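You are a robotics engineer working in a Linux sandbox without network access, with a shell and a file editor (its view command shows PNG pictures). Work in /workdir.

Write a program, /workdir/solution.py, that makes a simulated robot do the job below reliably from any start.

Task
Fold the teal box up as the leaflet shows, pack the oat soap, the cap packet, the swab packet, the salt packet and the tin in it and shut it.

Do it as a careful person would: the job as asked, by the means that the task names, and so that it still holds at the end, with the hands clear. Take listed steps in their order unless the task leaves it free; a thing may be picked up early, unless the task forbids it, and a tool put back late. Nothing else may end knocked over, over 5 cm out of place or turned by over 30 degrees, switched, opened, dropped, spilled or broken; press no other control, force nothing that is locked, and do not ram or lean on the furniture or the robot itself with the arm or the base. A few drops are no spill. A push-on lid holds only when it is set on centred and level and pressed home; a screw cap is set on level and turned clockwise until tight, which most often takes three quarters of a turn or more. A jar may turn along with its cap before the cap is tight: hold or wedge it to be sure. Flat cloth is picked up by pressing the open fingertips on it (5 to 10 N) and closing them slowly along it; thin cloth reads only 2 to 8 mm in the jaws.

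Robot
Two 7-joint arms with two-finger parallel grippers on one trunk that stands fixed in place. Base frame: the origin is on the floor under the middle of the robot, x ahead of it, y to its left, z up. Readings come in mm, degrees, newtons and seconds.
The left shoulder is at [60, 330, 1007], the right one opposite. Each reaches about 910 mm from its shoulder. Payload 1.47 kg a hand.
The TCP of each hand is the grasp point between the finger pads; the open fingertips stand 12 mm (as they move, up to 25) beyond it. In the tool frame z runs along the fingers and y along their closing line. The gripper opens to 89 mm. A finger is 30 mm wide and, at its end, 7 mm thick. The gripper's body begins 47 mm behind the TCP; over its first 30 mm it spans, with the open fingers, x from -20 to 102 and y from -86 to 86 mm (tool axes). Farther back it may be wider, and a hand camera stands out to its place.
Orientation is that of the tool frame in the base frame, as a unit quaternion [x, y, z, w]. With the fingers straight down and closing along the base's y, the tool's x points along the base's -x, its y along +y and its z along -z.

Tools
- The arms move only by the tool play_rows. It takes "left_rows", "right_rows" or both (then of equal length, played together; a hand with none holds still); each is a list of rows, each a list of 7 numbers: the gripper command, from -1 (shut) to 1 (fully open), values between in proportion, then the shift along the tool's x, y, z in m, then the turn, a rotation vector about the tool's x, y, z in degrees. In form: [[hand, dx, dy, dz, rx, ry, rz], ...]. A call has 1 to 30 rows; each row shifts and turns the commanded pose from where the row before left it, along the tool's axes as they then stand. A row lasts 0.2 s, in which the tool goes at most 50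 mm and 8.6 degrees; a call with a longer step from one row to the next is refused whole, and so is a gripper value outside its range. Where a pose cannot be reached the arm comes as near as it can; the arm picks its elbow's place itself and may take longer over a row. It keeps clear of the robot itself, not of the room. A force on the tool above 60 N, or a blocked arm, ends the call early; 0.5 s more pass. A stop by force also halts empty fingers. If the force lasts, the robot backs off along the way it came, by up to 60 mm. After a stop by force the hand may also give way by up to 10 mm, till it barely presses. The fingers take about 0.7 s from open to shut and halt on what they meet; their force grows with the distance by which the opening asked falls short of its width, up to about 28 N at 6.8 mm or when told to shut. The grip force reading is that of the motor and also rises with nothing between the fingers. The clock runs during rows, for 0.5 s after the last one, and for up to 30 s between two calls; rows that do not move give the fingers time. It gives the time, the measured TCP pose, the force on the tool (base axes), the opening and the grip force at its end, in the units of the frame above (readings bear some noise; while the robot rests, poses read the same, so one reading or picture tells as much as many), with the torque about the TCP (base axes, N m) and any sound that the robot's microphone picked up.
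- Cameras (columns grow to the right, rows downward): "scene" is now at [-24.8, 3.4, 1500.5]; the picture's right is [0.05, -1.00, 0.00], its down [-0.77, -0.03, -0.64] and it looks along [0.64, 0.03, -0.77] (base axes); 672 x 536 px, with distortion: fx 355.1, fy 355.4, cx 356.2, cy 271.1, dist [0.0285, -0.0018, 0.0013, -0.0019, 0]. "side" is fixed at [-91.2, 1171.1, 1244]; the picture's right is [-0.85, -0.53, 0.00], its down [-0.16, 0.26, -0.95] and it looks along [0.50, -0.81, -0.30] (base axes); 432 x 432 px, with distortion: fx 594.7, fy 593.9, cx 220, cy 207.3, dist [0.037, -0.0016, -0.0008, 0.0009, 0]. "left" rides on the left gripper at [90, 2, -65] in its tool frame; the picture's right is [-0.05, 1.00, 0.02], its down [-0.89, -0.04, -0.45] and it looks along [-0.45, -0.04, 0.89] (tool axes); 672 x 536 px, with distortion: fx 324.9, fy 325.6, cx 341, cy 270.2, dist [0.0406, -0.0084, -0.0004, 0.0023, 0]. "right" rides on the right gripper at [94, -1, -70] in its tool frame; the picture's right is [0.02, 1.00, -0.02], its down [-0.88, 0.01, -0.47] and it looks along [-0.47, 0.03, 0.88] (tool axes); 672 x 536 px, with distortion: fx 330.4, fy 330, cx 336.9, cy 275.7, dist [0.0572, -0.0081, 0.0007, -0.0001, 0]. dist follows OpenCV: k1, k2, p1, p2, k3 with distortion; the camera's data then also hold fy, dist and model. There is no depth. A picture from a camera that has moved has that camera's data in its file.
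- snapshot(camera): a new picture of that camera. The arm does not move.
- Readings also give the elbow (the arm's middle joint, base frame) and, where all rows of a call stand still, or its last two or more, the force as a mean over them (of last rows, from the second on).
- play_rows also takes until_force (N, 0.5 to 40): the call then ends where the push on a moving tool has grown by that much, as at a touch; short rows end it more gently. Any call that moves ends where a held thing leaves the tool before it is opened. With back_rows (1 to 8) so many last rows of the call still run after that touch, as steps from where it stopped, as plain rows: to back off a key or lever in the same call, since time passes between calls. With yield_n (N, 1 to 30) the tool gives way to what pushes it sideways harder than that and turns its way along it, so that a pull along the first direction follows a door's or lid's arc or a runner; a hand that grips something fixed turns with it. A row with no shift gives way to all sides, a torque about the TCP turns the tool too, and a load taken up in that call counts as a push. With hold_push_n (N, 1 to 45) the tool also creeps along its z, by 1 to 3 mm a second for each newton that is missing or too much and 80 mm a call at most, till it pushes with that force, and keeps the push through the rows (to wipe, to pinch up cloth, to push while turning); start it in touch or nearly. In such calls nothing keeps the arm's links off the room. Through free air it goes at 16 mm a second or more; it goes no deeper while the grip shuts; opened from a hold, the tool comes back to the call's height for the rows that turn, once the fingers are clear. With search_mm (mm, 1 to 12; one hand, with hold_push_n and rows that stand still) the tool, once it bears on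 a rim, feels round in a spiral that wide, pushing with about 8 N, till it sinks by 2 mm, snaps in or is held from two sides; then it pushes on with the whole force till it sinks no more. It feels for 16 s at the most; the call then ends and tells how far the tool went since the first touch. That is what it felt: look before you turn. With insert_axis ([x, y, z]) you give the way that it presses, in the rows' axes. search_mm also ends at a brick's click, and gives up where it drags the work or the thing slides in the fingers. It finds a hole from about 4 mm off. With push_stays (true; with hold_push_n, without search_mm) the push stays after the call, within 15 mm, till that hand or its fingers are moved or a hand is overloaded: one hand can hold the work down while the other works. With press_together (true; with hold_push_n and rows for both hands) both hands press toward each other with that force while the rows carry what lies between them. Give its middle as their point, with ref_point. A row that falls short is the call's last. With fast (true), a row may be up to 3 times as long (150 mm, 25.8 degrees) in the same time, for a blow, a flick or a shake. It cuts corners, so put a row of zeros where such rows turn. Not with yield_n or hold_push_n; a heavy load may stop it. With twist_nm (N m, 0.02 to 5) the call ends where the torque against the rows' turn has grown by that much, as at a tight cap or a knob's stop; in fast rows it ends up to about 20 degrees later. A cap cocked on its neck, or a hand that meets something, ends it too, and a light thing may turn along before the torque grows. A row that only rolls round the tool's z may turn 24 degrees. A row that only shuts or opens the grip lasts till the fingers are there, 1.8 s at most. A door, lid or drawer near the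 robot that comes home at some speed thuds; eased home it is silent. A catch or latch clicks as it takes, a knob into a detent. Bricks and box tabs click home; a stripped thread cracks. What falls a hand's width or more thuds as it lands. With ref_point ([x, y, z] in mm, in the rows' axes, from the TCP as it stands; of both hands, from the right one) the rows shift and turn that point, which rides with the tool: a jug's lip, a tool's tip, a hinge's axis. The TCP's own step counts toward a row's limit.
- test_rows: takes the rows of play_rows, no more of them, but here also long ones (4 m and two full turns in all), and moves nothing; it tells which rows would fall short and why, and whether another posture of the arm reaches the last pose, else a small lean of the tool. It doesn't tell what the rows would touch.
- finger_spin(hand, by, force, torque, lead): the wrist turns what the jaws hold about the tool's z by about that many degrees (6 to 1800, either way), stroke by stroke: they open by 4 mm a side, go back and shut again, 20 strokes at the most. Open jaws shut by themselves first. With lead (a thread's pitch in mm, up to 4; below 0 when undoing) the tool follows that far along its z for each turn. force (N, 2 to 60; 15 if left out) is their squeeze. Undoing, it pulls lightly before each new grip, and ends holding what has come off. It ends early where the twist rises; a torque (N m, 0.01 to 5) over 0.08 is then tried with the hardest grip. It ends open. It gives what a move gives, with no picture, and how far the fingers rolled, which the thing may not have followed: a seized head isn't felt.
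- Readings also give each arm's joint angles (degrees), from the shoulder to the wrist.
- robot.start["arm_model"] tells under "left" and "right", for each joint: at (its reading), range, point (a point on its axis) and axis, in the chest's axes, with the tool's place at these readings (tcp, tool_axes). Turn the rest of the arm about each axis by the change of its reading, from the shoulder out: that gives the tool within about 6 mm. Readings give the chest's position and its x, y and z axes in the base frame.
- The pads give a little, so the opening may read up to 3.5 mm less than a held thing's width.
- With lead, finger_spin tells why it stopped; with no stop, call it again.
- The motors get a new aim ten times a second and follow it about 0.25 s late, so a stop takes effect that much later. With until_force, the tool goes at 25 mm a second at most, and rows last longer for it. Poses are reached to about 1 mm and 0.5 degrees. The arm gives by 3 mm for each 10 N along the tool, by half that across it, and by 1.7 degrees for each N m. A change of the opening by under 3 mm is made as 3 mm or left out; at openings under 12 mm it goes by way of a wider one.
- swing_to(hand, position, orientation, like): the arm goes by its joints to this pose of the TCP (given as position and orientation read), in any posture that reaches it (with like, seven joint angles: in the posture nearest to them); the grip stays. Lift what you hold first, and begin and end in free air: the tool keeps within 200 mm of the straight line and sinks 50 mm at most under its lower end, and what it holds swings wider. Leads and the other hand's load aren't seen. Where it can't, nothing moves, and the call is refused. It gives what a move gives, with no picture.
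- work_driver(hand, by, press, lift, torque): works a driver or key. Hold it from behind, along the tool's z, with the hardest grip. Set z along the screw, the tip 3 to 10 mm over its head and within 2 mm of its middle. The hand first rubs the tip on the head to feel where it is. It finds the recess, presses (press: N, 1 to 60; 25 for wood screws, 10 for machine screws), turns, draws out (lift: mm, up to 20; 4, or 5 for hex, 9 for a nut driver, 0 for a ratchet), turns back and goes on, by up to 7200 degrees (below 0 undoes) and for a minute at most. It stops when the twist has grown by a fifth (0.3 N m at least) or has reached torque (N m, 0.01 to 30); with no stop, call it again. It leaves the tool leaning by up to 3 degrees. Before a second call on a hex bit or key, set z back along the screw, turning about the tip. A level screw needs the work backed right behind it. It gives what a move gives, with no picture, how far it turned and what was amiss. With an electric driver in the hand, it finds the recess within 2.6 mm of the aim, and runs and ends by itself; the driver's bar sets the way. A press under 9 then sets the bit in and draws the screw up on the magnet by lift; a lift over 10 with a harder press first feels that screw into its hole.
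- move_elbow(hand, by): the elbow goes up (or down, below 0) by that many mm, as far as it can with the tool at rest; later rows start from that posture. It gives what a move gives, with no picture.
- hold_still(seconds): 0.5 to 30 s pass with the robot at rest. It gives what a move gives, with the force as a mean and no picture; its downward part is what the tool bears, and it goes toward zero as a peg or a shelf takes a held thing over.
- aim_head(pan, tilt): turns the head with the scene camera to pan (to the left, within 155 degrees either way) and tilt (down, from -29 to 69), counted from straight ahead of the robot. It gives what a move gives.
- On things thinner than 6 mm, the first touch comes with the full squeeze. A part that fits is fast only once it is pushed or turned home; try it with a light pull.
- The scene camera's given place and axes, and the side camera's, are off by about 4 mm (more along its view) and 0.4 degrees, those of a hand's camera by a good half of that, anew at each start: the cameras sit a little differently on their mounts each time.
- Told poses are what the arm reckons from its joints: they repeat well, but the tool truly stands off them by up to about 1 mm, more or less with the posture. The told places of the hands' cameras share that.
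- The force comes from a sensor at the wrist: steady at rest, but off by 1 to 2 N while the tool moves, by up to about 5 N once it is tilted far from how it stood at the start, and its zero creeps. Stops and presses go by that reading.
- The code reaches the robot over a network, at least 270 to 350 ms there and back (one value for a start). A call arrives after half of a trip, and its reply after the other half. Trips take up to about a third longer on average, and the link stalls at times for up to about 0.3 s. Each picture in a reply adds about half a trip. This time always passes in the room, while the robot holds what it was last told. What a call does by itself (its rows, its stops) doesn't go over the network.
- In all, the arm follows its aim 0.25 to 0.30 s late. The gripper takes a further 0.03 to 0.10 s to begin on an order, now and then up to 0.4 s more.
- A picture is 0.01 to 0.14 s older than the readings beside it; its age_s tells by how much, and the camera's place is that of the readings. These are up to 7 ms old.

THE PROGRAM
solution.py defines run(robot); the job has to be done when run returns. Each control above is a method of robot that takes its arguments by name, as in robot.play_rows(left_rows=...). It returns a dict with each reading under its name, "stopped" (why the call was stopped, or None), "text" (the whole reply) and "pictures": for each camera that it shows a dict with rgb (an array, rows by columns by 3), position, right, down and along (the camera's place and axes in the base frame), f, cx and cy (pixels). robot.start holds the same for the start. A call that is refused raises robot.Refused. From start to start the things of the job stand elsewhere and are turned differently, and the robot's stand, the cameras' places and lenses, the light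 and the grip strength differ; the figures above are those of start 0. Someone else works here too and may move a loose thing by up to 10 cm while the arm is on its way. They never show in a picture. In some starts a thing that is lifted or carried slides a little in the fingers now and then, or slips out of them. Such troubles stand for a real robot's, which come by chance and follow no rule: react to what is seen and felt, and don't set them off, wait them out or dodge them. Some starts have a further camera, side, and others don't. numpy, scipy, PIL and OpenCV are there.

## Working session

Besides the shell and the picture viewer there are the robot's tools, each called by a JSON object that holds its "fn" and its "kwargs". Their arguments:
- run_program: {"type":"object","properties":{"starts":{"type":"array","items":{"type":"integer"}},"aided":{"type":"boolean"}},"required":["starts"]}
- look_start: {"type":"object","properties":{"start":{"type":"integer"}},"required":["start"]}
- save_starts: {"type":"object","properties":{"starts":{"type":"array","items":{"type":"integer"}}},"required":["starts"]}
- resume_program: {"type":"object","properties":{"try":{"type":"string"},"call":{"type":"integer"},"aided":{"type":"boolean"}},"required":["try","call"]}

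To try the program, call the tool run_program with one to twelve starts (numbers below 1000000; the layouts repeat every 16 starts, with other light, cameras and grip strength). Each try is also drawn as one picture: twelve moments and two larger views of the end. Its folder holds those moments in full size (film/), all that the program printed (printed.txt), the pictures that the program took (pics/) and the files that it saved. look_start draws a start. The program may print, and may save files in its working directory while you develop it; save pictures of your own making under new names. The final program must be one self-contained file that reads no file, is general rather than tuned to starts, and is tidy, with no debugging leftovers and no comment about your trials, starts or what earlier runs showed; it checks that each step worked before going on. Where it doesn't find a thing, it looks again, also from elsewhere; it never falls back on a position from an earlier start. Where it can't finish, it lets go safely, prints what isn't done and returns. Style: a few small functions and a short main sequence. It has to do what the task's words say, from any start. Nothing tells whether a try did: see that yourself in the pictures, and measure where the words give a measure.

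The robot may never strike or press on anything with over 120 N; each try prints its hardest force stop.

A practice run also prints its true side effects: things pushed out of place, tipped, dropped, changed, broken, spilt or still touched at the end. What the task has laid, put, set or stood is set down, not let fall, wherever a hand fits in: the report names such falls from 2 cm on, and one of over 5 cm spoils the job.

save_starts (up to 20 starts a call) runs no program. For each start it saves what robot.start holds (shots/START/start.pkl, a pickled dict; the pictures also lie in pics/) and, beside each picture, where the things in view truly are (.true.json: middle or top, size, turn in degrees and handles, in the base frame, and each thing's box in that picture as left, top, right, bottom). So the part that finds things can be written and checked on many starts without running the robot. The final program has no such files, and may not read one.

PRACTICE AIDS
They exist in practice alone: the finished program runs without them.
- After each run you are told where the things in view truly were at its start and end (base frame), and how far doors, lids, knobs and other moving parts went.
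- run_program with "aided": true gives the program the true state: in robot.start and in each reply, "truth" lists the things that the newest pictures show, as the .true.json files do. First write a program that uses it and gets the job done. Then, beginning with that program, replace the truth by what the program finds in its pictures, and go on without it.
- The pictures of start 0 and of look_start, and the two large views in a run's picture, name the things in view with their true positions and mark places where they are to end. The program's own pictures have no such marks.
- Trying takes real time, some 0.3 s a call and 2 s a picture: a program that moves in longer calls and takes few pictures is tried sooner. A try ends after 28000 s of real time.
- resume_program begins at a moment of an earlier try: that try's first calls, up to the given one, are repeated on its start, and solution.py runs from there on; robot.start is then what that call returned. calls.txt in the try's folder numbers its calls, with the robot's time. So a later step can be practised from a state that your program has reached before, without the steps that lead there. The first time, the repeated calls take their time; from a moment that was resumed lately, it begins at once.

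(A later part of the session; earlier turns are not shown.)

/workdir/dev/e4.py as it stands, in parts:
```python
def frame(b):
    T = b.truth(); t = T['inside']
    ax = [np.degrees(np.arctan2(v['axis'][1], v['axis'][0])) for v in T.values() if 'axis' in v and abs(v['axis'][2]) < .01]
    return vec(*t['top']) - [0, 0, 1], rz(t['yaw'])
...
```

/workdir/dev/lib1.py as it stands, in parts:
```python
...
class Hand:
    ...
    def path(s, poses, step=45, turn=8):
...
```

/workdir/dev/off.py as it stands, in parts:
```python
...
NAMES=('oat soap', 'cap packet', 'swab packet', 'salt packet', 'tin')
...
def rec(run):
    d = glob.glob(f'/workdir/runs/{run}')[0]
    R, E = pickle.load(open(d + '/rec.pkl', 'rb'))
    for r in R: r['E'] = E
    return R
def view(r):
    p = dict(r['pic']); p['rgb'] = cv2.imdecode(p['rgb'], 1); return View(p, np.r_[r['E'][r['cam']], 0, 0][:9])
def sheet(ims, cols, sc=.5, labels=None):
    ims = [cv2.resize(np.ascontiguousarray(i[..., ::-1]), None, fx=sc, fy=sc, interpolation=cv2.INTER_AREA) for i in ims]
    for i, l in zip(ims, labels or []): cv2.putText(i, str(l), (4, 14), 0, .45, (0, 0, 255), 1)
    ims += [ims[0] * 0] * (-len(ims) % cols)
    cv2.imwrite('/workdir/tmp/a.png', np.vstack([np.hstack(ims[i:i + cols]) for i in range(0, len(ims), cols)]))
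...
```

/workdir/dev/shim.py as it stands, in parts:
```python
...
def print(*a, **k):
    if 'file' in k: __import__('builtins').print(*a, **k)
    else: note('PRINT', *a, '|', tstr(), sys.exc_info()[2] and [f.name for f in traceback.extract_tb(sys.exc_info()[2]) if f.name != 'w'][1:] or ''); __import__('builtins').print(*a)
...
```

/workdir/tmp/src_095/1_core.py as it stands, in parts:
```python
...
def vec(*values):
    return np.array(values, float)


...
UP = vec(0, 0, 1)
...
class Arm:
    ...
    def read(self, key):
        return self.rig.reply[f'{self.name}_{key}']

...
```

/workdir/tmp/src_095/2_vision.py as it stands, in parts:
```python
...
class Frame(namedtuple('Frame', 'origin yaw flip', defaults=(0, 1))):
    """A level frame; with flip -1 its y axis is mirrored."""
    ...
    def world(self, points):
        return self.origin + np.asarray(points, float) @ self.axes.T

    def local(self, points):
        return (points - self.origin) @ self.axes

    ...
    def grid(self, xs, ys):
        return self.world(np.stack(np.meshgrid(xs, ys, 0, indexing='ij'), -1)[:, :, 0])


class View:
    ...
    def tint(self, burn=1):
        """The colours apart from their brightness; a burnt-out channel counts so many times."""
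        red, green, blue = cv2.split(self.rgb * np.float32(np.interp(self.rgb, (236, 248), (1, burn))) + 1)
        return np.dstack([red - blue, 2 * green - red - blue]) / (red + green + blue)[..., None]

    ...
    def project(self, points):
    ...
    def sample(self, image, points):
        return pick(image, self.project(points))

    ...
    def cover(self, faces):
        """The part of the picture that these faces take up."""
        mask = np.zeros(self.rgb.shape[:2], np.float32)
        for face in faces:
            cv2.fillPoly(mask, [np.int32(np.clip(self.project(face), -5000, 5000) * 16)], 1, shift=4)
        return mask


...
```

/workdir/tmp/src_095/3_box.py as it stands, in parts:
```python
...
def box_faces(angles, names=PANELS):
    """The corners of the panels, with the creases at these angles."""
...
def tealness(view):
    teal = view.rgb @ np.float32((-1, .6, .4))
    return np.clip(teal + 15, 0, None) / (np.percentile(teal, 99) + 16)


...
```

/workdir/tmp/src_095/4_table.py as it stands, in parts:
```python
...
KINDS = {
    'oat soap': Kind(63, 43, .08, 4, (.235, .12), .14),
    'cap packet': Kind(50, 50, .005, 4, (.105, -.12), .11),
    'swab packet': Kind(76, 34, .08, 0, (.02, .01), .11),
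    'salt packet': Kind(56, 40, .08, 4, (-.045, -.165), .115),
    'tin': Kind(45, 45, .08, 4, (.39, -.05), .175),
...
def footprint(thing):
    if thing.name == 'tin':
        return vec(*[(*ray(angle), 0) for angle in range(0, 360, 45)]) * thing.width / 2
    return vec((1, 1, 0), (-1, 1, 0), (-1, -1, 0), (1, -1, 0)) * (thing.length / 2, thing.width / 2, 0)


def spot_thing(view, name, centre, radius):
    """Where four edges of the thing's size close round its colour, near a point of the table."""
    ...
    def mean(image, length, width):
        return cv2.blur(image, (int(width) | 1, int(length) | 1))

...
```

{"fn": "run_program", "kwargs": {"starts": [5003,5005], "aided": true}}

```text
start 5003: the program ran to its end; ended at 2710 s after 1527 calls; force stops 0; side effects: none; picture: runs/096_start5003/film.png
truly, at the start (base frame, mm): teal box middle [623.0, -165.0, 747.0], turned -11.0 degrees; oat soap middle [715.0, -483.0, 757.0], turned 41.0 degrees; teal box inside top [623.0, -164.0, 748.0], turned -11.0 degrees; cap packet middle [649.0, 335.0, 755.0], turned 110.0 degrees; swab packet middle [434.0, -415.0, 755.0], turned 84.0 degrees; salt packet middle [518.0, 259.0, 756.0], turned -10.0 degrees; tin middle [492.0, -392.0, 755.0], turned 41.0 degrees; teal box inner wall middle [589.0, -334.0, 747.0], turned to -0.0 degrees (shut 90.0, open 0.0); teal box wall top middle [595.0, -306.0, 747.0], turned to -0.0 degrees (shut 90.0, open 0.0); teal box left front ear middle [493.0, -255.0, 747.0], turned to -0.0 degrees (shut 90.0, open 0.0); teal box front wall middle [601.0, -277.0, 747.0], turned to -0.0 degrees (shut 90.0, open 0.0); teal box left lid wing middle [569.0, 79.0, 747.0], turned to 0.0 degrees (shut 90.0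, open 0.0); teal box left back ear middle [537.0, -32.0, 747.0], turned to 0.0 degrees (shut 90.0, open 0.0); teal box right front ear middle [709.0, -298.0, 747.0], turned to -0.0 degrees (shut 90.0, open 0.0); teal box lid middle [667.0, 55.0, 747.0], turned to 0.0 degrees (shut 90.0, open 0.0); teal box left side middle [515.0, -143.0, 747.0], turned to -0.0 degrees (shut 90.0, open 0.0)
truly, at the end (base frame, mm): teal box middle [532.0, -119.0, 747.0], turned -4.0 degrees; oat soap middle [482.0, -140.0, 759.0], turned 86.0 degrees; teal box inside top [532.0, -117.0, 748.0], turned -4.0 degrees; cap packet middle [500.0, -70.0, 757.0], turned -4.0 degrees; swab packet middle [569.0, -147.0, 757.0], turned 85.0 degrees; salt packet middle [529.0, -145.0, 758.0], turned -94.0 degrees; tin middle [562.0, -446.0, 755.0], turned 41.0 degrees
truly, parts that move: teal box inner wall turns from 90 (shut) to 0 (open) degrees: -0 at the start, -0 to 105.6 on the way, 91.6 at the end; teal box wall top turns from 90 (shut) to 0 (open) degrees: -0 at the start, -0.3 to 95.5 on the way, 87.6 at the end; teal box left front ear turns from 90 (shut) to 0 (open) degrees: -0 at the start, -36.9 to 159.8 on the way, 89.6 at the end; teal box front wall turns from 90 (shut) to 0 (open) degrees: -0 at the start, -0 to 90.7 on the way, 89.5 at the end; teal box left lid wing turns from 90 (shut) to 0 (open) degrees: 0 at the start, 0 to 158.8 on the way, 93 at the end; teal box left back ear turns from 90 (shut) to 0 (open) degrees: 0 at the start, -36.8 to 156.4 on the way, 90.1 at the end; teal box right front ear turns from 90 (shut) to 0 (open) degrees: -0 at the start, -30.5 to 160.3 on the way, 89.6 at the end; teal box lid turns from 90 (shut) to 0 (open) degrees: 0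 at the start, -1.4 to 10.4 on the way, -1.1 at the end
A step went wrong: the salt packet is nowhere to be seen.
A step went wrong: the salt packet is nowhere to be seen.
A step went wrong: the salt packet is nowhere to be seen.
A step went wrong: the salt packet is nowhere to be seen.
A step went wrong: the salt packet is nowhere to be seen.
A step went wrong: the salt packet is nowhere to be seen.
A step went wrong: the salt packet is nowhere to be seen.
Not done: pack the salt packet, pack the tin, check on the oat soap, check on the cap packet, check on the swab packet, check on the salt packet, check on the tin, look over the box, shut the lid

start 5005: the program ran to its end; ended at 1581 s after 836 calls; force stops 0; side effects: none; picture: runs/096_start5005/film.png
truly, at the start (base frame, mm): teal box middle [440.0, 8.0, 739.0], turned 14.0 degrees; oat soap middle [486.0, -340.0, 748.0], turned -137.0 degrees; teal box inside top [440.0, 9.0, 740.0], turned 14.0 degrees; cap packet middle [366.0, -318.0, 747.0], turned -11.0 degrees; swab packet middle [604.0, -259.0, 746.0], turned 96.0 degrees; salt packet middle [518.0, 385.0, 748.0], turned -41.0 degrees; tin middle [381.0, 299.0, 750.0], turned 75.0 degrees; teal box lid middle [384.0, 226.0, 739.0], turned to -0.0 degrees (shut 90.0, open 0.0); teal box back wall middle [412.0, 119.0, 739.0], turned to -0.0 degrees (shut 90.0, open 0.0); teal box right lid wing middle [482.0, 255.0, 739.0], turned to 0.0 degrees (shut 90.0, open 0.0); teal box right back ear middle [519.0, 145.0, 739.0], turned to 0.0 degrees (shut 90.0, open 0.0); teal box left lid wing middle [285.0, 204.0, 739.0], turned to 0.0 degrees (shut 90.0, open 0.0); teal box left back ear middle [305.0, 90.0, 739.0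], turned to 0.0 degrees (shut 90.0, open 0.0); teal box lid flap middle [358.0, 329.0, 739.0], turned to 0.0 degrees (shut 90.0, open 0.0); teal box inner wall middle [484.0, -159.0, 739.0], turned to -0.0 degrees (shut 90.0, open 0.0); teal box left front ear middle [362.0, -130.0, 739.0], turned to -0.0 degrees (shut 90.0, open 0.0)
truly, at the end (base frame, mm): teal box middle [388.0, -58.0, 739.0], turned -3.0 degrees; oat soap middle [486.0, -447.0, 748.0], turned -138.0 degrees; teal box inside top [388.0, -57.0, 740.0], turned -3.0 degrees; cap packet middle [355.0, -445.0, 747.0], turned -12.0 degrees; swab packet middle [422.0, -526.0, 746.0], turned 96.0 degrees; salt packet middle [550.0, 451.0, 748.0], turned -42.0 degrees; tin middle [370.0, 446.0, 748.0], turned 76.0 degrees; teal box lid flap middle [402.0, 264.0, 757.0], turned to 51.2 degrees (shut 90.0, open 0.0)
truly, parts that move: teal box lid turns from 90 (shut) to 0 (open) degrees: -0 at the start, -0.4 to 0.1 on the way, 0 at the end; teal box back wall turns from 90 (shut) to 0 (open) degrees: -0 at the start, -0.1 to 0.3 on the way, -0 at the end; teal box right lid wing turns from 90 (shut) to 0 (open) degrees: 0 at the start, 0 to 165.3 on the way, 97 at the end; teal box right back ear turns from 90 (shut) to 0 (open) degrees: 0 at the start, -37.6 to 158.5 on the way, 90.3 at the end; teal box left lid wing turns from 90 (shut) to 0 (open) degrees: 0 at the start, 0 to 162.3 on the way, 94.9 at the end; teal box left back ear turns from 90 (shut) to 0 (open) degrees: 0 at the start, -44.9 to 163.5 on the way, 92.5 at the end; teal box lid flap turns from 90 (shut) to 0 (open) degrees: 0 at the start, 0 to 98.3 on the way, 51.2 at the end; teal box inner wall turns from 90 (shut) to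 0 (open) degrees: -0 at the start, -0 to 101.9 on the way, 91.4 at the end
A step went wrong: the far wing sprang back too far.
A step went wrong: the flap sprang back too far.
A step went wrong: the fingers found nothing to press on.
A step went wrong: the fingers found nothing to press on.
A step went wrong: the fingers found nothing to press on.
A step went wrong: the fingers found nothing to press on.
A step went wrong: the fingers found nothing to press on.
A step went wrong: the fingers found nothing to press on.
A step went wrong: the fingers found nothing to press on.
Not done: swing up the back wall, pack the oat soap, pack the cap packet, pack the swab packet, pack the salt packet, pack the tin, check on the oat soap, check on the cap packet, check on the swab packet, check on the salt packet, check on the tin, look over the box, shut the lid
```

```bash
cd /workdir && cat dev/off.py; sed 's/[a-zA-Z]*=-\?[0-9]\+?\? \?//g' runs/096_start5005/log.txt | cut -c1-130 | grep -v "found\|grip\|slot" | sed -n '1,100p' | awk 'NR<4 || NR>30'
```

```text
import glob, pickle, time, json, sys
for f in sorted(glob.glob('/workdir/src/*.py')): exec(compile(open(f).read(), f, 'exec'))
np.set_printoptions(suppress=True, precision=1, linewidth=200)
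NAMES=('oat soap', 'cap packet', 'swab packet', 'salt packet', 'tin')
def survey(n):
    D = pickle.load(open(f'/workdir/data/s{n}.pkl', 'rb'))
    M = {c: np.zeros(9) for c in ('left', 'right', 'scene')}
    for d in D: d['view'] = View(d['pic'], M[d['cam']])
    return D, M, D[0]['truth']
def true_frame(T):
    ax=[]; 
    for k,t in T.items():
        if 'axis' in t: ax.append(nearest(bearing(t['axis']),T['teal box']['yaw'],90))
    P={'lid':(0,223.5),'lid flap':(0,329.9),'back wall':(0,113),'front wall':(0,-115.3),'wall top':(0,-144.7),'inner wall':(0,-173.3),'left side':(-110,-1.1),'right side':(110,-1.1)}
    A=np.array([P[k] for k in P if 'teal box '+k in T]); B=np.array([T['teal box '+k]['centre'][:2] for k in P if 'teal box '+k in T])
    a=(A-A.mean(0))@[1,1j]; b=(B-B.mean(0))@[1,1j]; yaw=np.degrees(np.angle((b*a.conj()).sum()))
    o=B.mean(0)-spin(UP,yaw).apply([*A.mean(0),0])[:2]
    z=(T['teal box']['centre'][2]+sum(T['teal box']['foot_top_z']))/3
    return Frame(vec(*o,z),nearest(yaw,0,180),1 if abs(yaw)<90 else -1)

def calibrated(n):
    D,M,T=survey(n); C=pickle.load(open('/workdir/data/cal.pkl','rb'))
    for k in M: M[k][:]=C[n][1][k]
    return D,T,Frame(*C[n][0])

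def rec(run):
    d = glob.glob(f'/workdir/runs/{run}')[0]
    R, E = pickle.load(open(d + '/rec.pkl', 'rb'))
    for r in R: r['E'] = E
    return R
def view(r):
    p = dict(r['pic']); p['rgb'] = cv2.imdecode(p['rgb'], 1); return View(p, np.r_[r['E'][r['cam']], 0, 0][:9])
def sheet(ims, cols, sc=.5, labels=None):
    ims = [cv2.resize(np.ascontiguousarray(i[..., ::-1]), None, fx=sc, fy=sc, interpolation=cv2.INTER_AREA) for i in ims]
    for i, l in zip(ims, labels or []): cv2.putText(i, str(l), (4, 14), 0, .45, (0, 0, 255), 1)
    ims += [ims[0] * 0] * (-len(ims) % cols)
    cv2.imwrite('/workdir/tmp/a.png', np.vstack([np.hstack(ims[i:i + cols]) for i in range(0, len(ims), cols)]))
def draw(r, frame=None, angles=None):
    v = view(r); im = np.ascontiguousarray(v.picture['rgb']).copy()
    fr = frame or Frame(*r['box'][0])
    for f in box_faces(angles or r['box'][1]): cv2.polylines(im, [np.int32(np.clip(v.project(fr.world(f)), -3000, 3000))], True, (255, 0, 0), 1)
    return im
def show(run, ns, cols=3, sc=.6):
    R = [r for r in rec(run) if r['n'] in ns]
    sheet([draw(r) for r in R], cols, sc, [f"{r['n']} {r['cam']}" for r in R])
def tang(r, name):
    T = r['truth']; far, near = ('right', 'left') if abs(T['teal box']['yaw']) < 90 else ('left', 'right')
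    t = T.get('teal box ' + name.replace('far', far).replace('near', near).replace('wing', 'lid wing').replace('flap', 'lid flap'))
    return t['now'] if t else np.nan
class FakeRig: arms = (0, 1)
def fake_box(r):
    b = Box(FakeRig, None, Frame(*r['box'][0])); b.angles.update(r['box'][1])
    if r.get('site'): s = r['site']; b.site = Site(Frame(*s[0]), s[1], Frame(*s[2]), Frame(*s[3]), s[4])
    return b
def terr(r, fr):
    t = r['truth']['teal box']; return np.r_[fr.local(vec(*t['centre']) + vec(*1.2 * ray(t['yaw'] + 90), 0))[:2], nearest(t['yaw'] - fr.yaw, 0, 180)]
[1 t1] ===== survey
[24 t53] survey Frame(origin=array([439.9,   9.1, 738.9]), .297981528542522, ) (array([2. , 0.6, 0.1]), 0.7, 0) Frame(origin=array
[24 t53] ===== clear_away oat soap
[270 t572] measure near side 85.5 | 
[270 t572] measure near back ear 94.5 | 
[270 t572] ===== fold_in far back ear
[279 t595] measure far side 88.5 | 
[279 t595] measure far back ear 87.0 | 
[279 t595] ===== square_up far side
[287 t609] measure far side 91.5 | 
[287 t609] ===== square_up near side
[295 t622] measure near side 91.5 | 
[295 t622] ===== wedge_up inner wall
[305 t641] locate 0.0 560 [ 3.6 -2.1] 0.6 err [-1.5  1.   0.1] 0.3 0
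[324 t684] measure front wall 48.0 | 
[324 t684] ===== crease wall top
[338 t718] measure front wall 54.0 | 
[338 t718] ===== roll_over inner wall
[345 t748]   !! ['press_home', 'bear'] heard: click, click
[351 t756] measure front wall 91.5 | 
[353 t763] ===== fold_up far wing
[364 t786] locate 0.06 408 [-3.1  0.5] -0.6 err [1.6 0.6 0.1] -0.1 0
[383 t820] locate 0.13 343 [-2.4 -1. ] -0.4 err [2.  1.6 0.1] 0.3 0
[390 t838] measure far wing -1.5 | 
[390 t838] PRINT A step went wrong: the far wing sprang back too far. | ['fold_up', 'check']
[406 t868] locate 0.0 958 [ 3.4 -1.6] 0.4 err [ 0.7 -0.   0.1] -0.1 0
[406 t868] measure back wall 0.0 | 
[406 t868] measure lid 0.0 | 
[406 t868] measure far wing -1.5 | 
[409 t868] locate 0.0 955 [-0.1  0. ] -0.0 err [ 0.8 -0.1  0.1] -0.1 0
[416 t880] locate 0.0 952 [-0.8  0.2] -0.1 err [ 1.5 -0.3  0.1] -0.0 0
[424 t898] locate 0.06 438 [-0.5  0.3] -0.0 err [ 2.  -0.5  0.1] 0.0 0
[441 t930] locate 0.12 381 [-1.7 -2.1] 0.0 err [1.6 2.5 0.1] 0.0 0
[448 t950] measure far wing 99.0 | 
[448 t950] ===== fold_up near wing
[458 t971] locate 0.0 548 [-1.   1.3] 0.0 err [2.6 1.2 0.1] 1.0 0
[481 t1007] locate 0.2 321 [ 4.4 -2. ] -0.1 err [2.2 2.4 0.1] 0.1 0
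[488 t1026] measure near wing 97.5 | 
[488 t1026] ===== fold_up flap
[498 t1046] locate 0.01 612 [-1.1  0.1] 0.1 err [1.3 2.3 0.1] -0.0 0
[515 t1076] locate 0.43 426 [ 1.  -2.8] 0.3 err [1.4 3.1 0.1] -0.3 0
[521 t1088] measure flap -15.0 | 
[521 t1088] PRINT A step went wrong: the flap sprang back too far. | ['fold_up', 'check']
[537 t1115] locate 0.03 939 [-0.7 -3.5] 0.1 err [0.8 0.7 0.1] 0.6 0
[537 t1115] measure back wall 0.0 | 
[537 t1115] measure lid -1.5 | 
[537 t1115] measure flap 9.0 | 
[540 t1115] locate 0.0 967 [0.  0.2] 0.0 err [0.8 0.6 0.1] 0.5 0
[547 t1126] locate 0.0 969 [ 0.  -0.2] -0.1 err [0.7 0.8 0.1] 0.6 0
[555 t1143] locate 0.02 618 [-0.4 -1.8] 0.0 err [1.2 2.6 0.1] 0.6 0
[571 t1170] locate 0.05 406 [ 0.4 -2.1] -0.2 err [1.8 2.7 0.1] 0.8 0
[577 t1182] measure flap 52.5 | 
[577 t1182] ===== touch_up far wing
[587 t1197] locate 0.0 963 [0.6 2.3] 0.5 err [0.2 0.4 0.1] 0.3 0
[587 t1197] measure far wing 105.0 | 
[587 t1197] ===== touch_up near wing
[594 t1204] locate 0.0 950 [-0.2  0. ] 0.0 err [0.4 0.4 0.1] 0.3 0
[594 t1204] measure near wing 99.0 | 
[594 t1204] ===== swing_up back wall
[621 t1251] locate 0.0 910 [-1.4 -1.3] -0.4 err [ 1.4 -0.5  0.1] 0.7 0
[621 t1251] measure back wall 0.0 | 
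[624 t1251] locate 0.0 900 [-0.  0.] -0.0 err [ 1.5 -0.5  0.1] 0.7 0
[631 t1261] locate 0.0 915 [0.7 0.1] 0.1 err [ 0.8 -0.6  0.1] 0.6 0
[658 t1307] locate 0.0 927 [-1.4  2. ] -0.3 err [1.4 0.2 0.1] -0.2 0
[658 t1307] measure back wall 0.0 | 
[661 t1307] locate 0.0 926 [0. 0.] -0.0 err [1.3 0.2 0.1] -0.2 0
[668 t1316] locate 0.0 953 [ 0.2 -0. ] 0.0 err [1.1 0.2 0.1] -0.2 0
[695 t1363] locate 0.0 939 [-1.9 -0.5] -0.4 err [ 1.  -0.4  0.1] 0.2 0
[695 t1363] measure back wall 0.0 | 
[698 t1363] locate 0.0 939 [ 0. -0.] -0.0 err [ 0.9 -0.3  0.1] 0.2 0
[705 t1372] locate 0.0 940 [0.5 0.3] 0.1 err [ 0.5 -0.6  0.1] 0.1 0
[732 t1419] locate 0.0 934 [-1.3  2.6] -0.2 err [ 1.3 -0.4  0.1] 0.2 0
[732 t1419] measure back wall 0.0 | 
```

```bash
cd /workdir && grep "found\|PRINT\|===== pack" runs/096_start5003/log.txt | cut -c1-110 | head -24
```

```text
[28 t70] found oat soap 0.99 [  1.4   0.1 -10.6] [ 154.1 -294.8   -0.8] 53
[34 t80] found cap packet 0.97 [-1.1  0.5 -8.6] [-74.3 494.1  -0.8] -58
[40 t93] found swab packet 0.84 [ 0.6 -0.6 -8.6] [-135.4 -284.4   -0.8] 95
[46 t105] found salt packet 0.93 [-1.1  0.1 -9.6] [-187.7  393.3   -0.8] 2
[61 t136] found salt packet 0.92 [-0.9  0.2 -9.6] [-185.8  568.2   -0.8] 2
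[67 t147] found tin 0.86 [ 1.1 -0.5 -8.6] [ -82.6 -250.2   -0.8] -37
[82 t178] found tin 0.86 [ 1.8  0.2 -8.6] [  -2.8 -288.5   -0.8] -31
[473 t1014] ===== pack oat soap
[479 t1025] found oat soap 0.99 [  1.4   0.1 -10.6] [ 209.  -346.7   -0.8] 47
[494 t1061] found oat soap 1.0 [  1.    0.2 -12.6] [-48.  -24.8  -0.8] 89
[497 t1061] ===== pack cap packet
[503 t1075] found cap packet 0.97 [-1.1  0.5 -8.6] [ 74.5 463.4  -0.8] -64
[521 t1118] found cap packet 0.88 [  0.8   1.4 -10.6] [-37.3  48.   -0.8] 2
[524 t1118] ===== pack swab packet
[528 t1126] found swab packet 0.84 [ 0.6 -0.6 -8.6] [ -72.4 -305.2   -0.8] 88
[543 t1160] found swab packet 0.85 [  1.4   1.5 -10.6] [ 42.1 -25.4  -0.8] 88
[546 t1160] ===== pack salt packet
[552 t1173] found salt packet 0.92 [-0.9  0.2 -9.6] [-13.6 547.8  -0.8] -5
[684 t1399] PRINT A step went wrong: the salt packet is nowhere to be seen. | FW=90 WT=88 IW=92 BW=31 nS=89 nF
[824 t1619] PRINT A step went wrong: the salt packet is nowhere to be seen. | FW=90 WT=88 IW=92 BW=31 nS=89 nF
[964 t1836] PRINT A step went wrong: the salt packet is nowhere to be seen. | FW=90 WT=88 IW=92 BW=31 nS=89 nF
[1104 t2056] PRINT A step went wrong: the salt packet is nowhere to be seen. | FW=90 WT=88 IW=92 BW=31 nS=89 n
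[1244 t2275] PRINT A step went wrong: the salt packet is nowhere to be seen. | FW=90 WT=88 IW=92 BW=31 nS=89 n
[1384 t2492] PRINT A step went wrong: the salt packet is nowhere to be seen. | FW=90 WT=88 IW=92 BW=31 nS=89 n
```

```bash
cd /workdir && awk '/===== swing_up/,/\[621/' runs/096_start5005/detail.txt | sed 's/[a-zA-Z]*=[0-9-]* //g' | cut -c1-170 | head -14; echo; grep -h "hold_ridge\|press/bear" runs/094_start429/detail.txt | awk '/hold_ridge/{f=1} f' | sed 's/[a-zA-Z]*=[0-9-]* //g' | cut -c1-170 | head -5; cat > tmp/t.py <<'EOF'
exec(open('/workdir/dev/off.py').read())
R=[r for r in rec('096_start5003') if 553<r['n']<590 and r['cam']!='scene']
ims=[]
for r in R[1:4]:
    v=view(r); c=vec(*r['truth']['salt packet']['centre'][:2],r['site'][0][0][2]); im=v.picture['rgb'].copy()
    print(r['n'],r['cam'],r['who'])
    for n in NAMES:
        s=spot_thing(v,n,c if 'salt' in n else r['site'][4][n],80); print('  ',n,round(s.score,2),s.frame.origin-r['truth'][n]['centre'],round(s.frame.yaw))
        p=v.project(s.frame.world(footprint(s)+19*UP))
        if 'salt' in n: cv2.polylines(im,[np.int32(p)],True,(255,0,0),1)
    print('   tint',np.round(v.sample(v.tint(),Frame(c+19*UP,0).grid(range(-14,15),range(-20,21))).mean((0,1))*100))
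    ims.append(cv2.getRectSubPix(im,(240,240),tuple(map(float,v.project(c[None])[0]))))
sheet(ims[:2],2,2)
EOF
python3 tmp/t.py
```

```text
[594 t1204] ====swing_up back wall
595 t1208 stand_by/settle L [ 0.1 405.4 239.2] F[ 0.3 -0.8 0. ] g0 q[6, -27, 2, 136, 1, 70, 96] (array([0.4, 0.4, 0.1]), 0.3, 0)
597 t1214 hold_ridge/visit R [ -1.2 -135.6 80. ] F[ 1. -0.3 0.4] g0 q[3, -11, -8, 154, 40, 47, 55] (array([0.4, 0.4, 0.1]), 0.3, 0)
598 t1215 visit/feel_to R [ -1.5 -135.5 72.1] F[ 1.2 -0.4 0.3] g0 q[3, -10, -8, 155, 42, 46, 54] (array([0.4, 0.4, 0.1]), 0.3, 0)
599 t1218 hold_ridge/feel_to R [ -1.4 -91.7 59.1] F[ 0.9 -0.4 0.3] g0 q[8, -7, -4, 155, 49, 41, 55] (array([0.4, 0.4, 0.1]), 0.3, 0)
600 t1219 press/bear R [ -3.5 -92.1 54. ] F[ 0.9 -0.4 0.3] g0 q[8, -7, -4, 156, 50, 40, 54] (array([0.4, 0.4, 0.1]), 0.3, 0)
601 t1221 press/bear R [ -5.6 -93.4 48.6] F[ 1.1 -0.4 0.5] g0 q[8, -6, -4, 156, 51, 39, 52] (array([0.2, 6.3, 0.1]), 0.3, 0)
602 t1222 press/bear R [ -7.7 -93.3 43.4] F[ 1.1 -0.5 0.2] g0 q[8, -5, -4, 156, 52, 38, 51] (array([0.2, 9.3, 0.1]), 0.3, 0)
603 t1223 press/bear R [ -9.8 -94.4 37.7] F[ 1. -0.5 0.3] g0 q[8, -4, -4, 157, 54, 38, 50] (array([0.2, 9.3, 0.1]), 0.3, 0)
604 t1224 press/bear R [-12. -95.1 32.2] F[ 1. -0.4 0.2] g0 q[8, -4, -4, 157, 55, 37, 48] (array([0.2, 9.3, 0.1]), 0.3, 0)
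605 t1226 press/bear R [-14.3 -96.5 26.5] F[ 0.9 -0.5 0.2] g0 q[9, -3, -4, 157, 56, 37, 47] (array([0.2, 9.3, 0.1]), 0.3, 0)
[605 t1226] PRINT A step went wrong: the fingers found nothing to press on. | ['swing_up', 'hold_ridge', 'press']
606 t1227 withdraw/rise L [ 0.3 405.3 261.6] F[ 0.9 -0.5 0. ] g0 q[6, -27, 2, 133, 1, 74, 96] (array([0.2, 9.3, 0.1]), 0.3, 0)
607 t1231 park/settle L [-72.7 681.7 310.6] F[ 0.5 -0.7 -0.2] g0 q[-38, -24, -2, 123, -1, 81, -40] (array([0.2, 9.3, 0.1]), 0.3, 0)

472 t1014 hold_ridge/visit R [ -0.1 -135. 80.2] F[-0.4 2. 0.8] g0 q[3, -14, -7, 157, 42, 45, 57] (array([0.9, 0.7, 0.1]), -0.1, 0)
474 t1018 hold_ridge/feel_to R [ 1.6 -91.4 60.8] F[-0.7 2.1 1. ] g0 q[8, -9, -2, 157, 51, 39, 56] (array([0.9, 0.7, 0.1]), -0.1, 0)
475 t1020 press/bear R [ -0.6 -92.6 55.1] F[-0.2 2. 0.9] g0 q[8, -8, -3, 158, 52, 38, 55] (array([0.9, 0.7, 0.1]), -0.1, 0)
476 t1021 press/bear R [ -1.8 -92.5 51.8] F[-0.5 1.9 5.1] g0 q[9, -8, -3, 158, 53, 38, 54] (array([0.9, 0.7, 0.1]), -0.1, 0)
477 t1022 press/bear R [ -1.5 -93.5 51.3] F[-0.6 2.5 11.1] g0 q[9, -8, -3, 158, 54, 38, 53] (array([0.9, 0.7, 0.1]), -0.1, 0)
570 right ['look_down_at', 'look']
   oat soap 1.0 [  1.1   0.4 -12.6] 87
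   cap packet 0.88 [  0.7  -1.6 -10.6] -3
   swab packet 0.86 [  1.4   1.5 -10.6] 84
   salt packet 0.8 [-30.2  72.7 -11.6] -3
   tin 0.87 [ 1.3  4.3 -8.6] -69
   tint [-12. -20.]
574 right ['look_down_at', 'look']
   oat soap 1.0 [  2.1   0.4 -12.6] 87
   cap packet 0.87 [  0.7  -0.6 -10.6] -3
   swab packet 0.85 [  1.5   2.5 -10.6] 84
   salt packet 0.77 [-29.   69.  -11.6] 0
   tin 0.76 [ 3.8  3.9 -8.6] -42
   tint [-12. -20.]
581 right ['look_down_at', 'look']
   oat soap 1.0 [  1.   -0.3 -12.6] 84
   cap packet 0.88 [  0.7   0.4 -10.6] -6
   swab packet 0.86 [  1.4   1.5 -10.6] 84
   salt packet 0.81 [-30.2  72.7 -11.6] -3
   tin 0.86 [ 0.7  3.7 -8.6] -39
   tint [-12. -20.]
```

View /workdir/tmp/a.png

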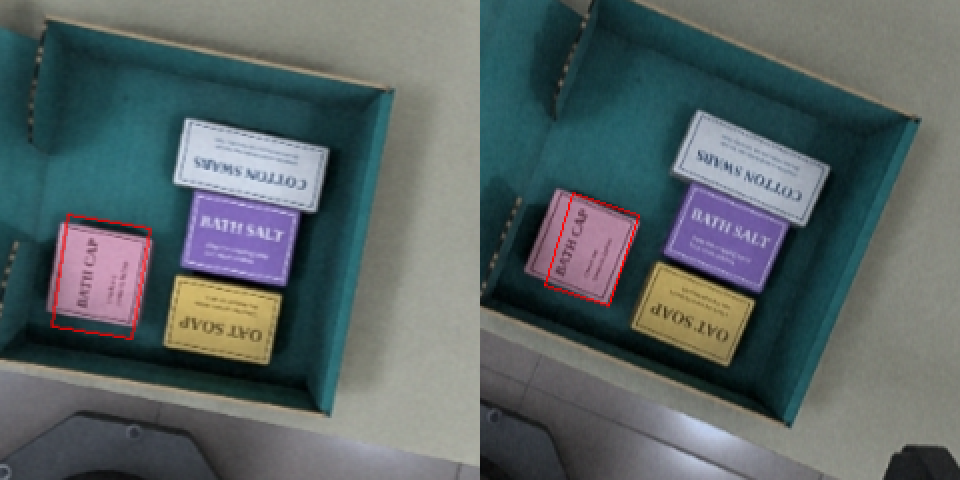

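```bash
cd /workdir && cat > dev/tints3.py <<'EOF'
exec(open('/workdir/dev/off.py').read())
import os
from multiprocessing import Pool
cv2.setNumThreads(1)
def job(d):
    run=os.path.basename(d)
    try: R=rec(run)
    except Exception: return []
    first=[r for r in R if r['box']][0]; fr=Frame(*first['box'][0]); teal={}
    for r in R:
        if r['box']: break
        v=view(r); m=cv2.erode(v.cover(map(fr.world,box_faces({}))),np.ones((5,5)))>.5
        m&=tealness(v)>.5
        if m.sum()>300: teal.setdefault(r['cam'],[]).append(np.median(v.rgb[m],0))
    out=[]; seen=set()
    for r in R:
        if 'look_down_at' not in r['who'] or not r.get('site'): continue
        v=view(r)
        for n in NAMES:
            t=r['truth'].get(n)
            if not t or t['n']!=r['n'] or t.get('tilt',0)>10 and t['tilt']<170: continue
            c=vec(*t['centre']); p=v.project(c[None])[0]
            inbox=abs(Frame(*r['box'][0]).local(c)[:2]).max()<80
            if np.linalg.norm(p-(336,268))>60 or (n,r['cam'],inbox) in seen: continue
            seen.add((n,r['cam'],inbox))
            g=Frame(c+9.5*UP,t['yaw']).grid(np.linspace(-.38,.38,30)*KINDS[n].length*(.8 if n=='tin' else 1),np.linspace(-.38,.38,20)*KINDS[n].width*(.8 if n=='tin' else 1))
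            out.append(dict(run=run,n=r['n'],name=n,cam=r['cam'],inbox=inbox,rgb=np.median(v.sample(v.rgb,g).reshape(-1,3),0),teal=teal[r['cam']],r={k:r[k] for k in ('n','cam','pic','truth','site','box','E')},teals=teal))
    return out
ds=sorted(sum([glob.glob(f'/workdir/runs/{p}_start*') for p in sys.argv[1:]],[]))
with Pool(os.cpu_count()) as p: res=sum(p.map(job,ds),[])
pickle.dump(res,open('/workdir/tmp/tints3.pkl','wb')); print(len(res),len(ds))
EOF
python3 dev/tints3.py 071 076 078 080 081 086 089 090 093 094 096; cat > tmp/t.py <<'EOF'
import pickle,numpy as np,cv2
D=pickle.load(open('/workdir/tmp/tints3.pkl','rb'))
np.set_printoptions(precision=3,suppress=True,linewidth=200)
def tint(c): r,g,b=np.asarray(c)+1; return np.array([r-b,2*g-r-b])/(r+g+b)
T=np.array([np.mean(d['teal'],0) for d in D]); print('teal',np.percentile(T,[2,50,98],0), np.percentile([tint(t) for t in T],[2,50,98],0))
for n in sorted({d['name'] for d in D}):
    E=[d for d in D if d['name']==n and d['rgb'].max()<236]
    y=np.array([tint(d['rgb']) for d in E]); t=np.array([np.mean(d['teal'],0) for d in E])
    X1=np.c_[np.ones(len(E)),np.log(t[:,2]/t[:,1])]; X2=np.c_[X1,np.log(t[:,0]/t[:,1])]
    o=[]
    for X in X1,X2:
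        w=np.linalg.lstsq(X,y,rcond=None)[0]; o+=[(y-X@w).std(0),w[1:].ravel()]
    print(n,len(E),'mean',y.mean(0),'sd',y.std(0),'->',*o)
EOF
python3 tmp/t.py
```

```text
741 84
teal [[ 48.539  99.497  94.766]
 [ 63.075 123.195 117.235]
 [ 82.24  154.459 154.428]] [[-0.239  0.134]
 [-0.175  0.217]
 [-0.111  0.289]]
cap packet 114 mean [ 0.104 -0.121] sd [0.03  0.026] -> [0.026 0.024] [-0.208 -0.128] [0.022 0.023] [-0.197 -0.134  0.163 -0.086]
oat soap 115 mean [0.245 0.122] sd [0.03  0.034] -> [0.029 0.034] [-0.142 -0.051] [0.027 0.028] [-0.138 -0.06   0.1   -0.209]
salt packet 146 mean [-0.035 -0.176] sd [0.032 0.026] -> [0.027 0.024] [-0.257 -0.164] [0.019 0.023] [-0.214 -0.178  0.215 -0.07 ]
swab packet 114 mean [0.024 0.006] sd [0.027 0.023] -> [0.022 0.019] [-0.212 -0.186] [0.016 0.015] [-0.201 -0.195  0.18  -0.136]
tin 132 mean [ 0.379 -0.063] sd [0.045 0.04 ] -> [0.045 0.04 ] [-0.076 -0.051] [0.045 0.036] [-0.078 -0.04   0.035 -0.202]
```

```bash
cd /workdir && cat > tmp/t.py <<'EOF'
import pickle,numpy as np,cv2
D=pickle.load(open('/workdir/tmp/tints3.pkl','rb'))
np.set_printoptions(precision=3,suppress=True,linewidth=200)
def tint(c): r,g,b=np.asarray(c)+1; return np.array([r-b,2*g-r-b])/(r+g+b)
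REF=np.array([63,123,117.])
def allm(d): return np.exp(np.mean([np.log(np.mean(v,0)) for v in d['teals'].values()],0))
V={'none':lambda d:1,'mean.6':lambda d:(REF/np.mean(d['teal'],0))**.6,'last.6':lambda d:(REF/d['teal'][-1])**.6,'mean.5':lambda d:(REF/np.mean(d['teal'],0))**.5,
 'rel1':lambda d:(allm(d)/np.mean(d['teal'],0)),'rel.8+abs.45':lambda d:(allm(d)/np.mean(d['teal'],0))**.8*(REF/allm(d))**.45}
for k,f in V.items():
    o=[]
    for n in sorted({d['name'] for d in D}):
        E=[d for d in D if d['name']==n and d['rgb'].max()<236]
        y=np.array([tint(d['rgb']*f(d)) for d in E]); r=np.linalg.norm(y-y.mean(0),axis=1)
        o.append(f"{n[:4]} {y.mean(0)} {np.sqrt((r**2).mean()):.3f} {r.max():.3f}")
    print(k,*o,sep=' | ')
EOF
python3 tmp/t.py
```

```text
none | cap  [ 0.104 -0.121] 0.039 0.092 | oat  [0.245 0.122] 0.046 0.094 | salt [-0.035 -0.176] 0.041 0.107 | swab [0.024 0.006] 0.035 0.077 | tin [ 0.379 -0.063] 0.061 0.140
mean.6 | cap  [ 0.106 -0.123] 0.034 0.069 | oat  [0.246 0.121] 0.041 0.085 | salt [-0.035 -0.176] 0.031 0.062 | swab [0.027 0.005] 0.023 0.048 | tin [ 0.38  -0.066] 0.060 0.155
last.6 | cap  [ 0.106 -0.123] 0.034 0.068 | oat  [0.246 0.121] 0.041 0.084 | salt [-0.036 -0.176] 0.031 0.062 | swab [0.026 0.005] 0.023 0.052 | tin [ 0.38  -0.065] 0.060 0.154
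mean.5 | cap  [ 0.106 -0.122] 0.033 0.067 | oat  [0.246 0.121] 0.040 0.083 | salt [-0.035 -0.176] 0.031 0.068 | swab [0.026 0.005] 0.023 0.053 | tin [ 0.38  -0.065] 0.059 0.152
rel1 | cap  [ 0.105 -0.123] 0.041 0.093 | oat  [0.247 0.121] 0.046 0.092 | salt [-0.035 -0.176] 0.039 0.114 | swab [0.026 0.004] 0.033 0.071 | tin [ 0.381 -0.066] 0.064 0.199
rel.8+abs.45 | cap  [ 0.106 -0.123] 0.035 0.074 | oat  [0.247 0.121] 0.042 0.080 | salt [-0.035 -0.176] 0.032 0.078 | swab [0.027 0.005] 0.024 0.045 | tin [ 0.381 -0.066] 0.061 0.171
```

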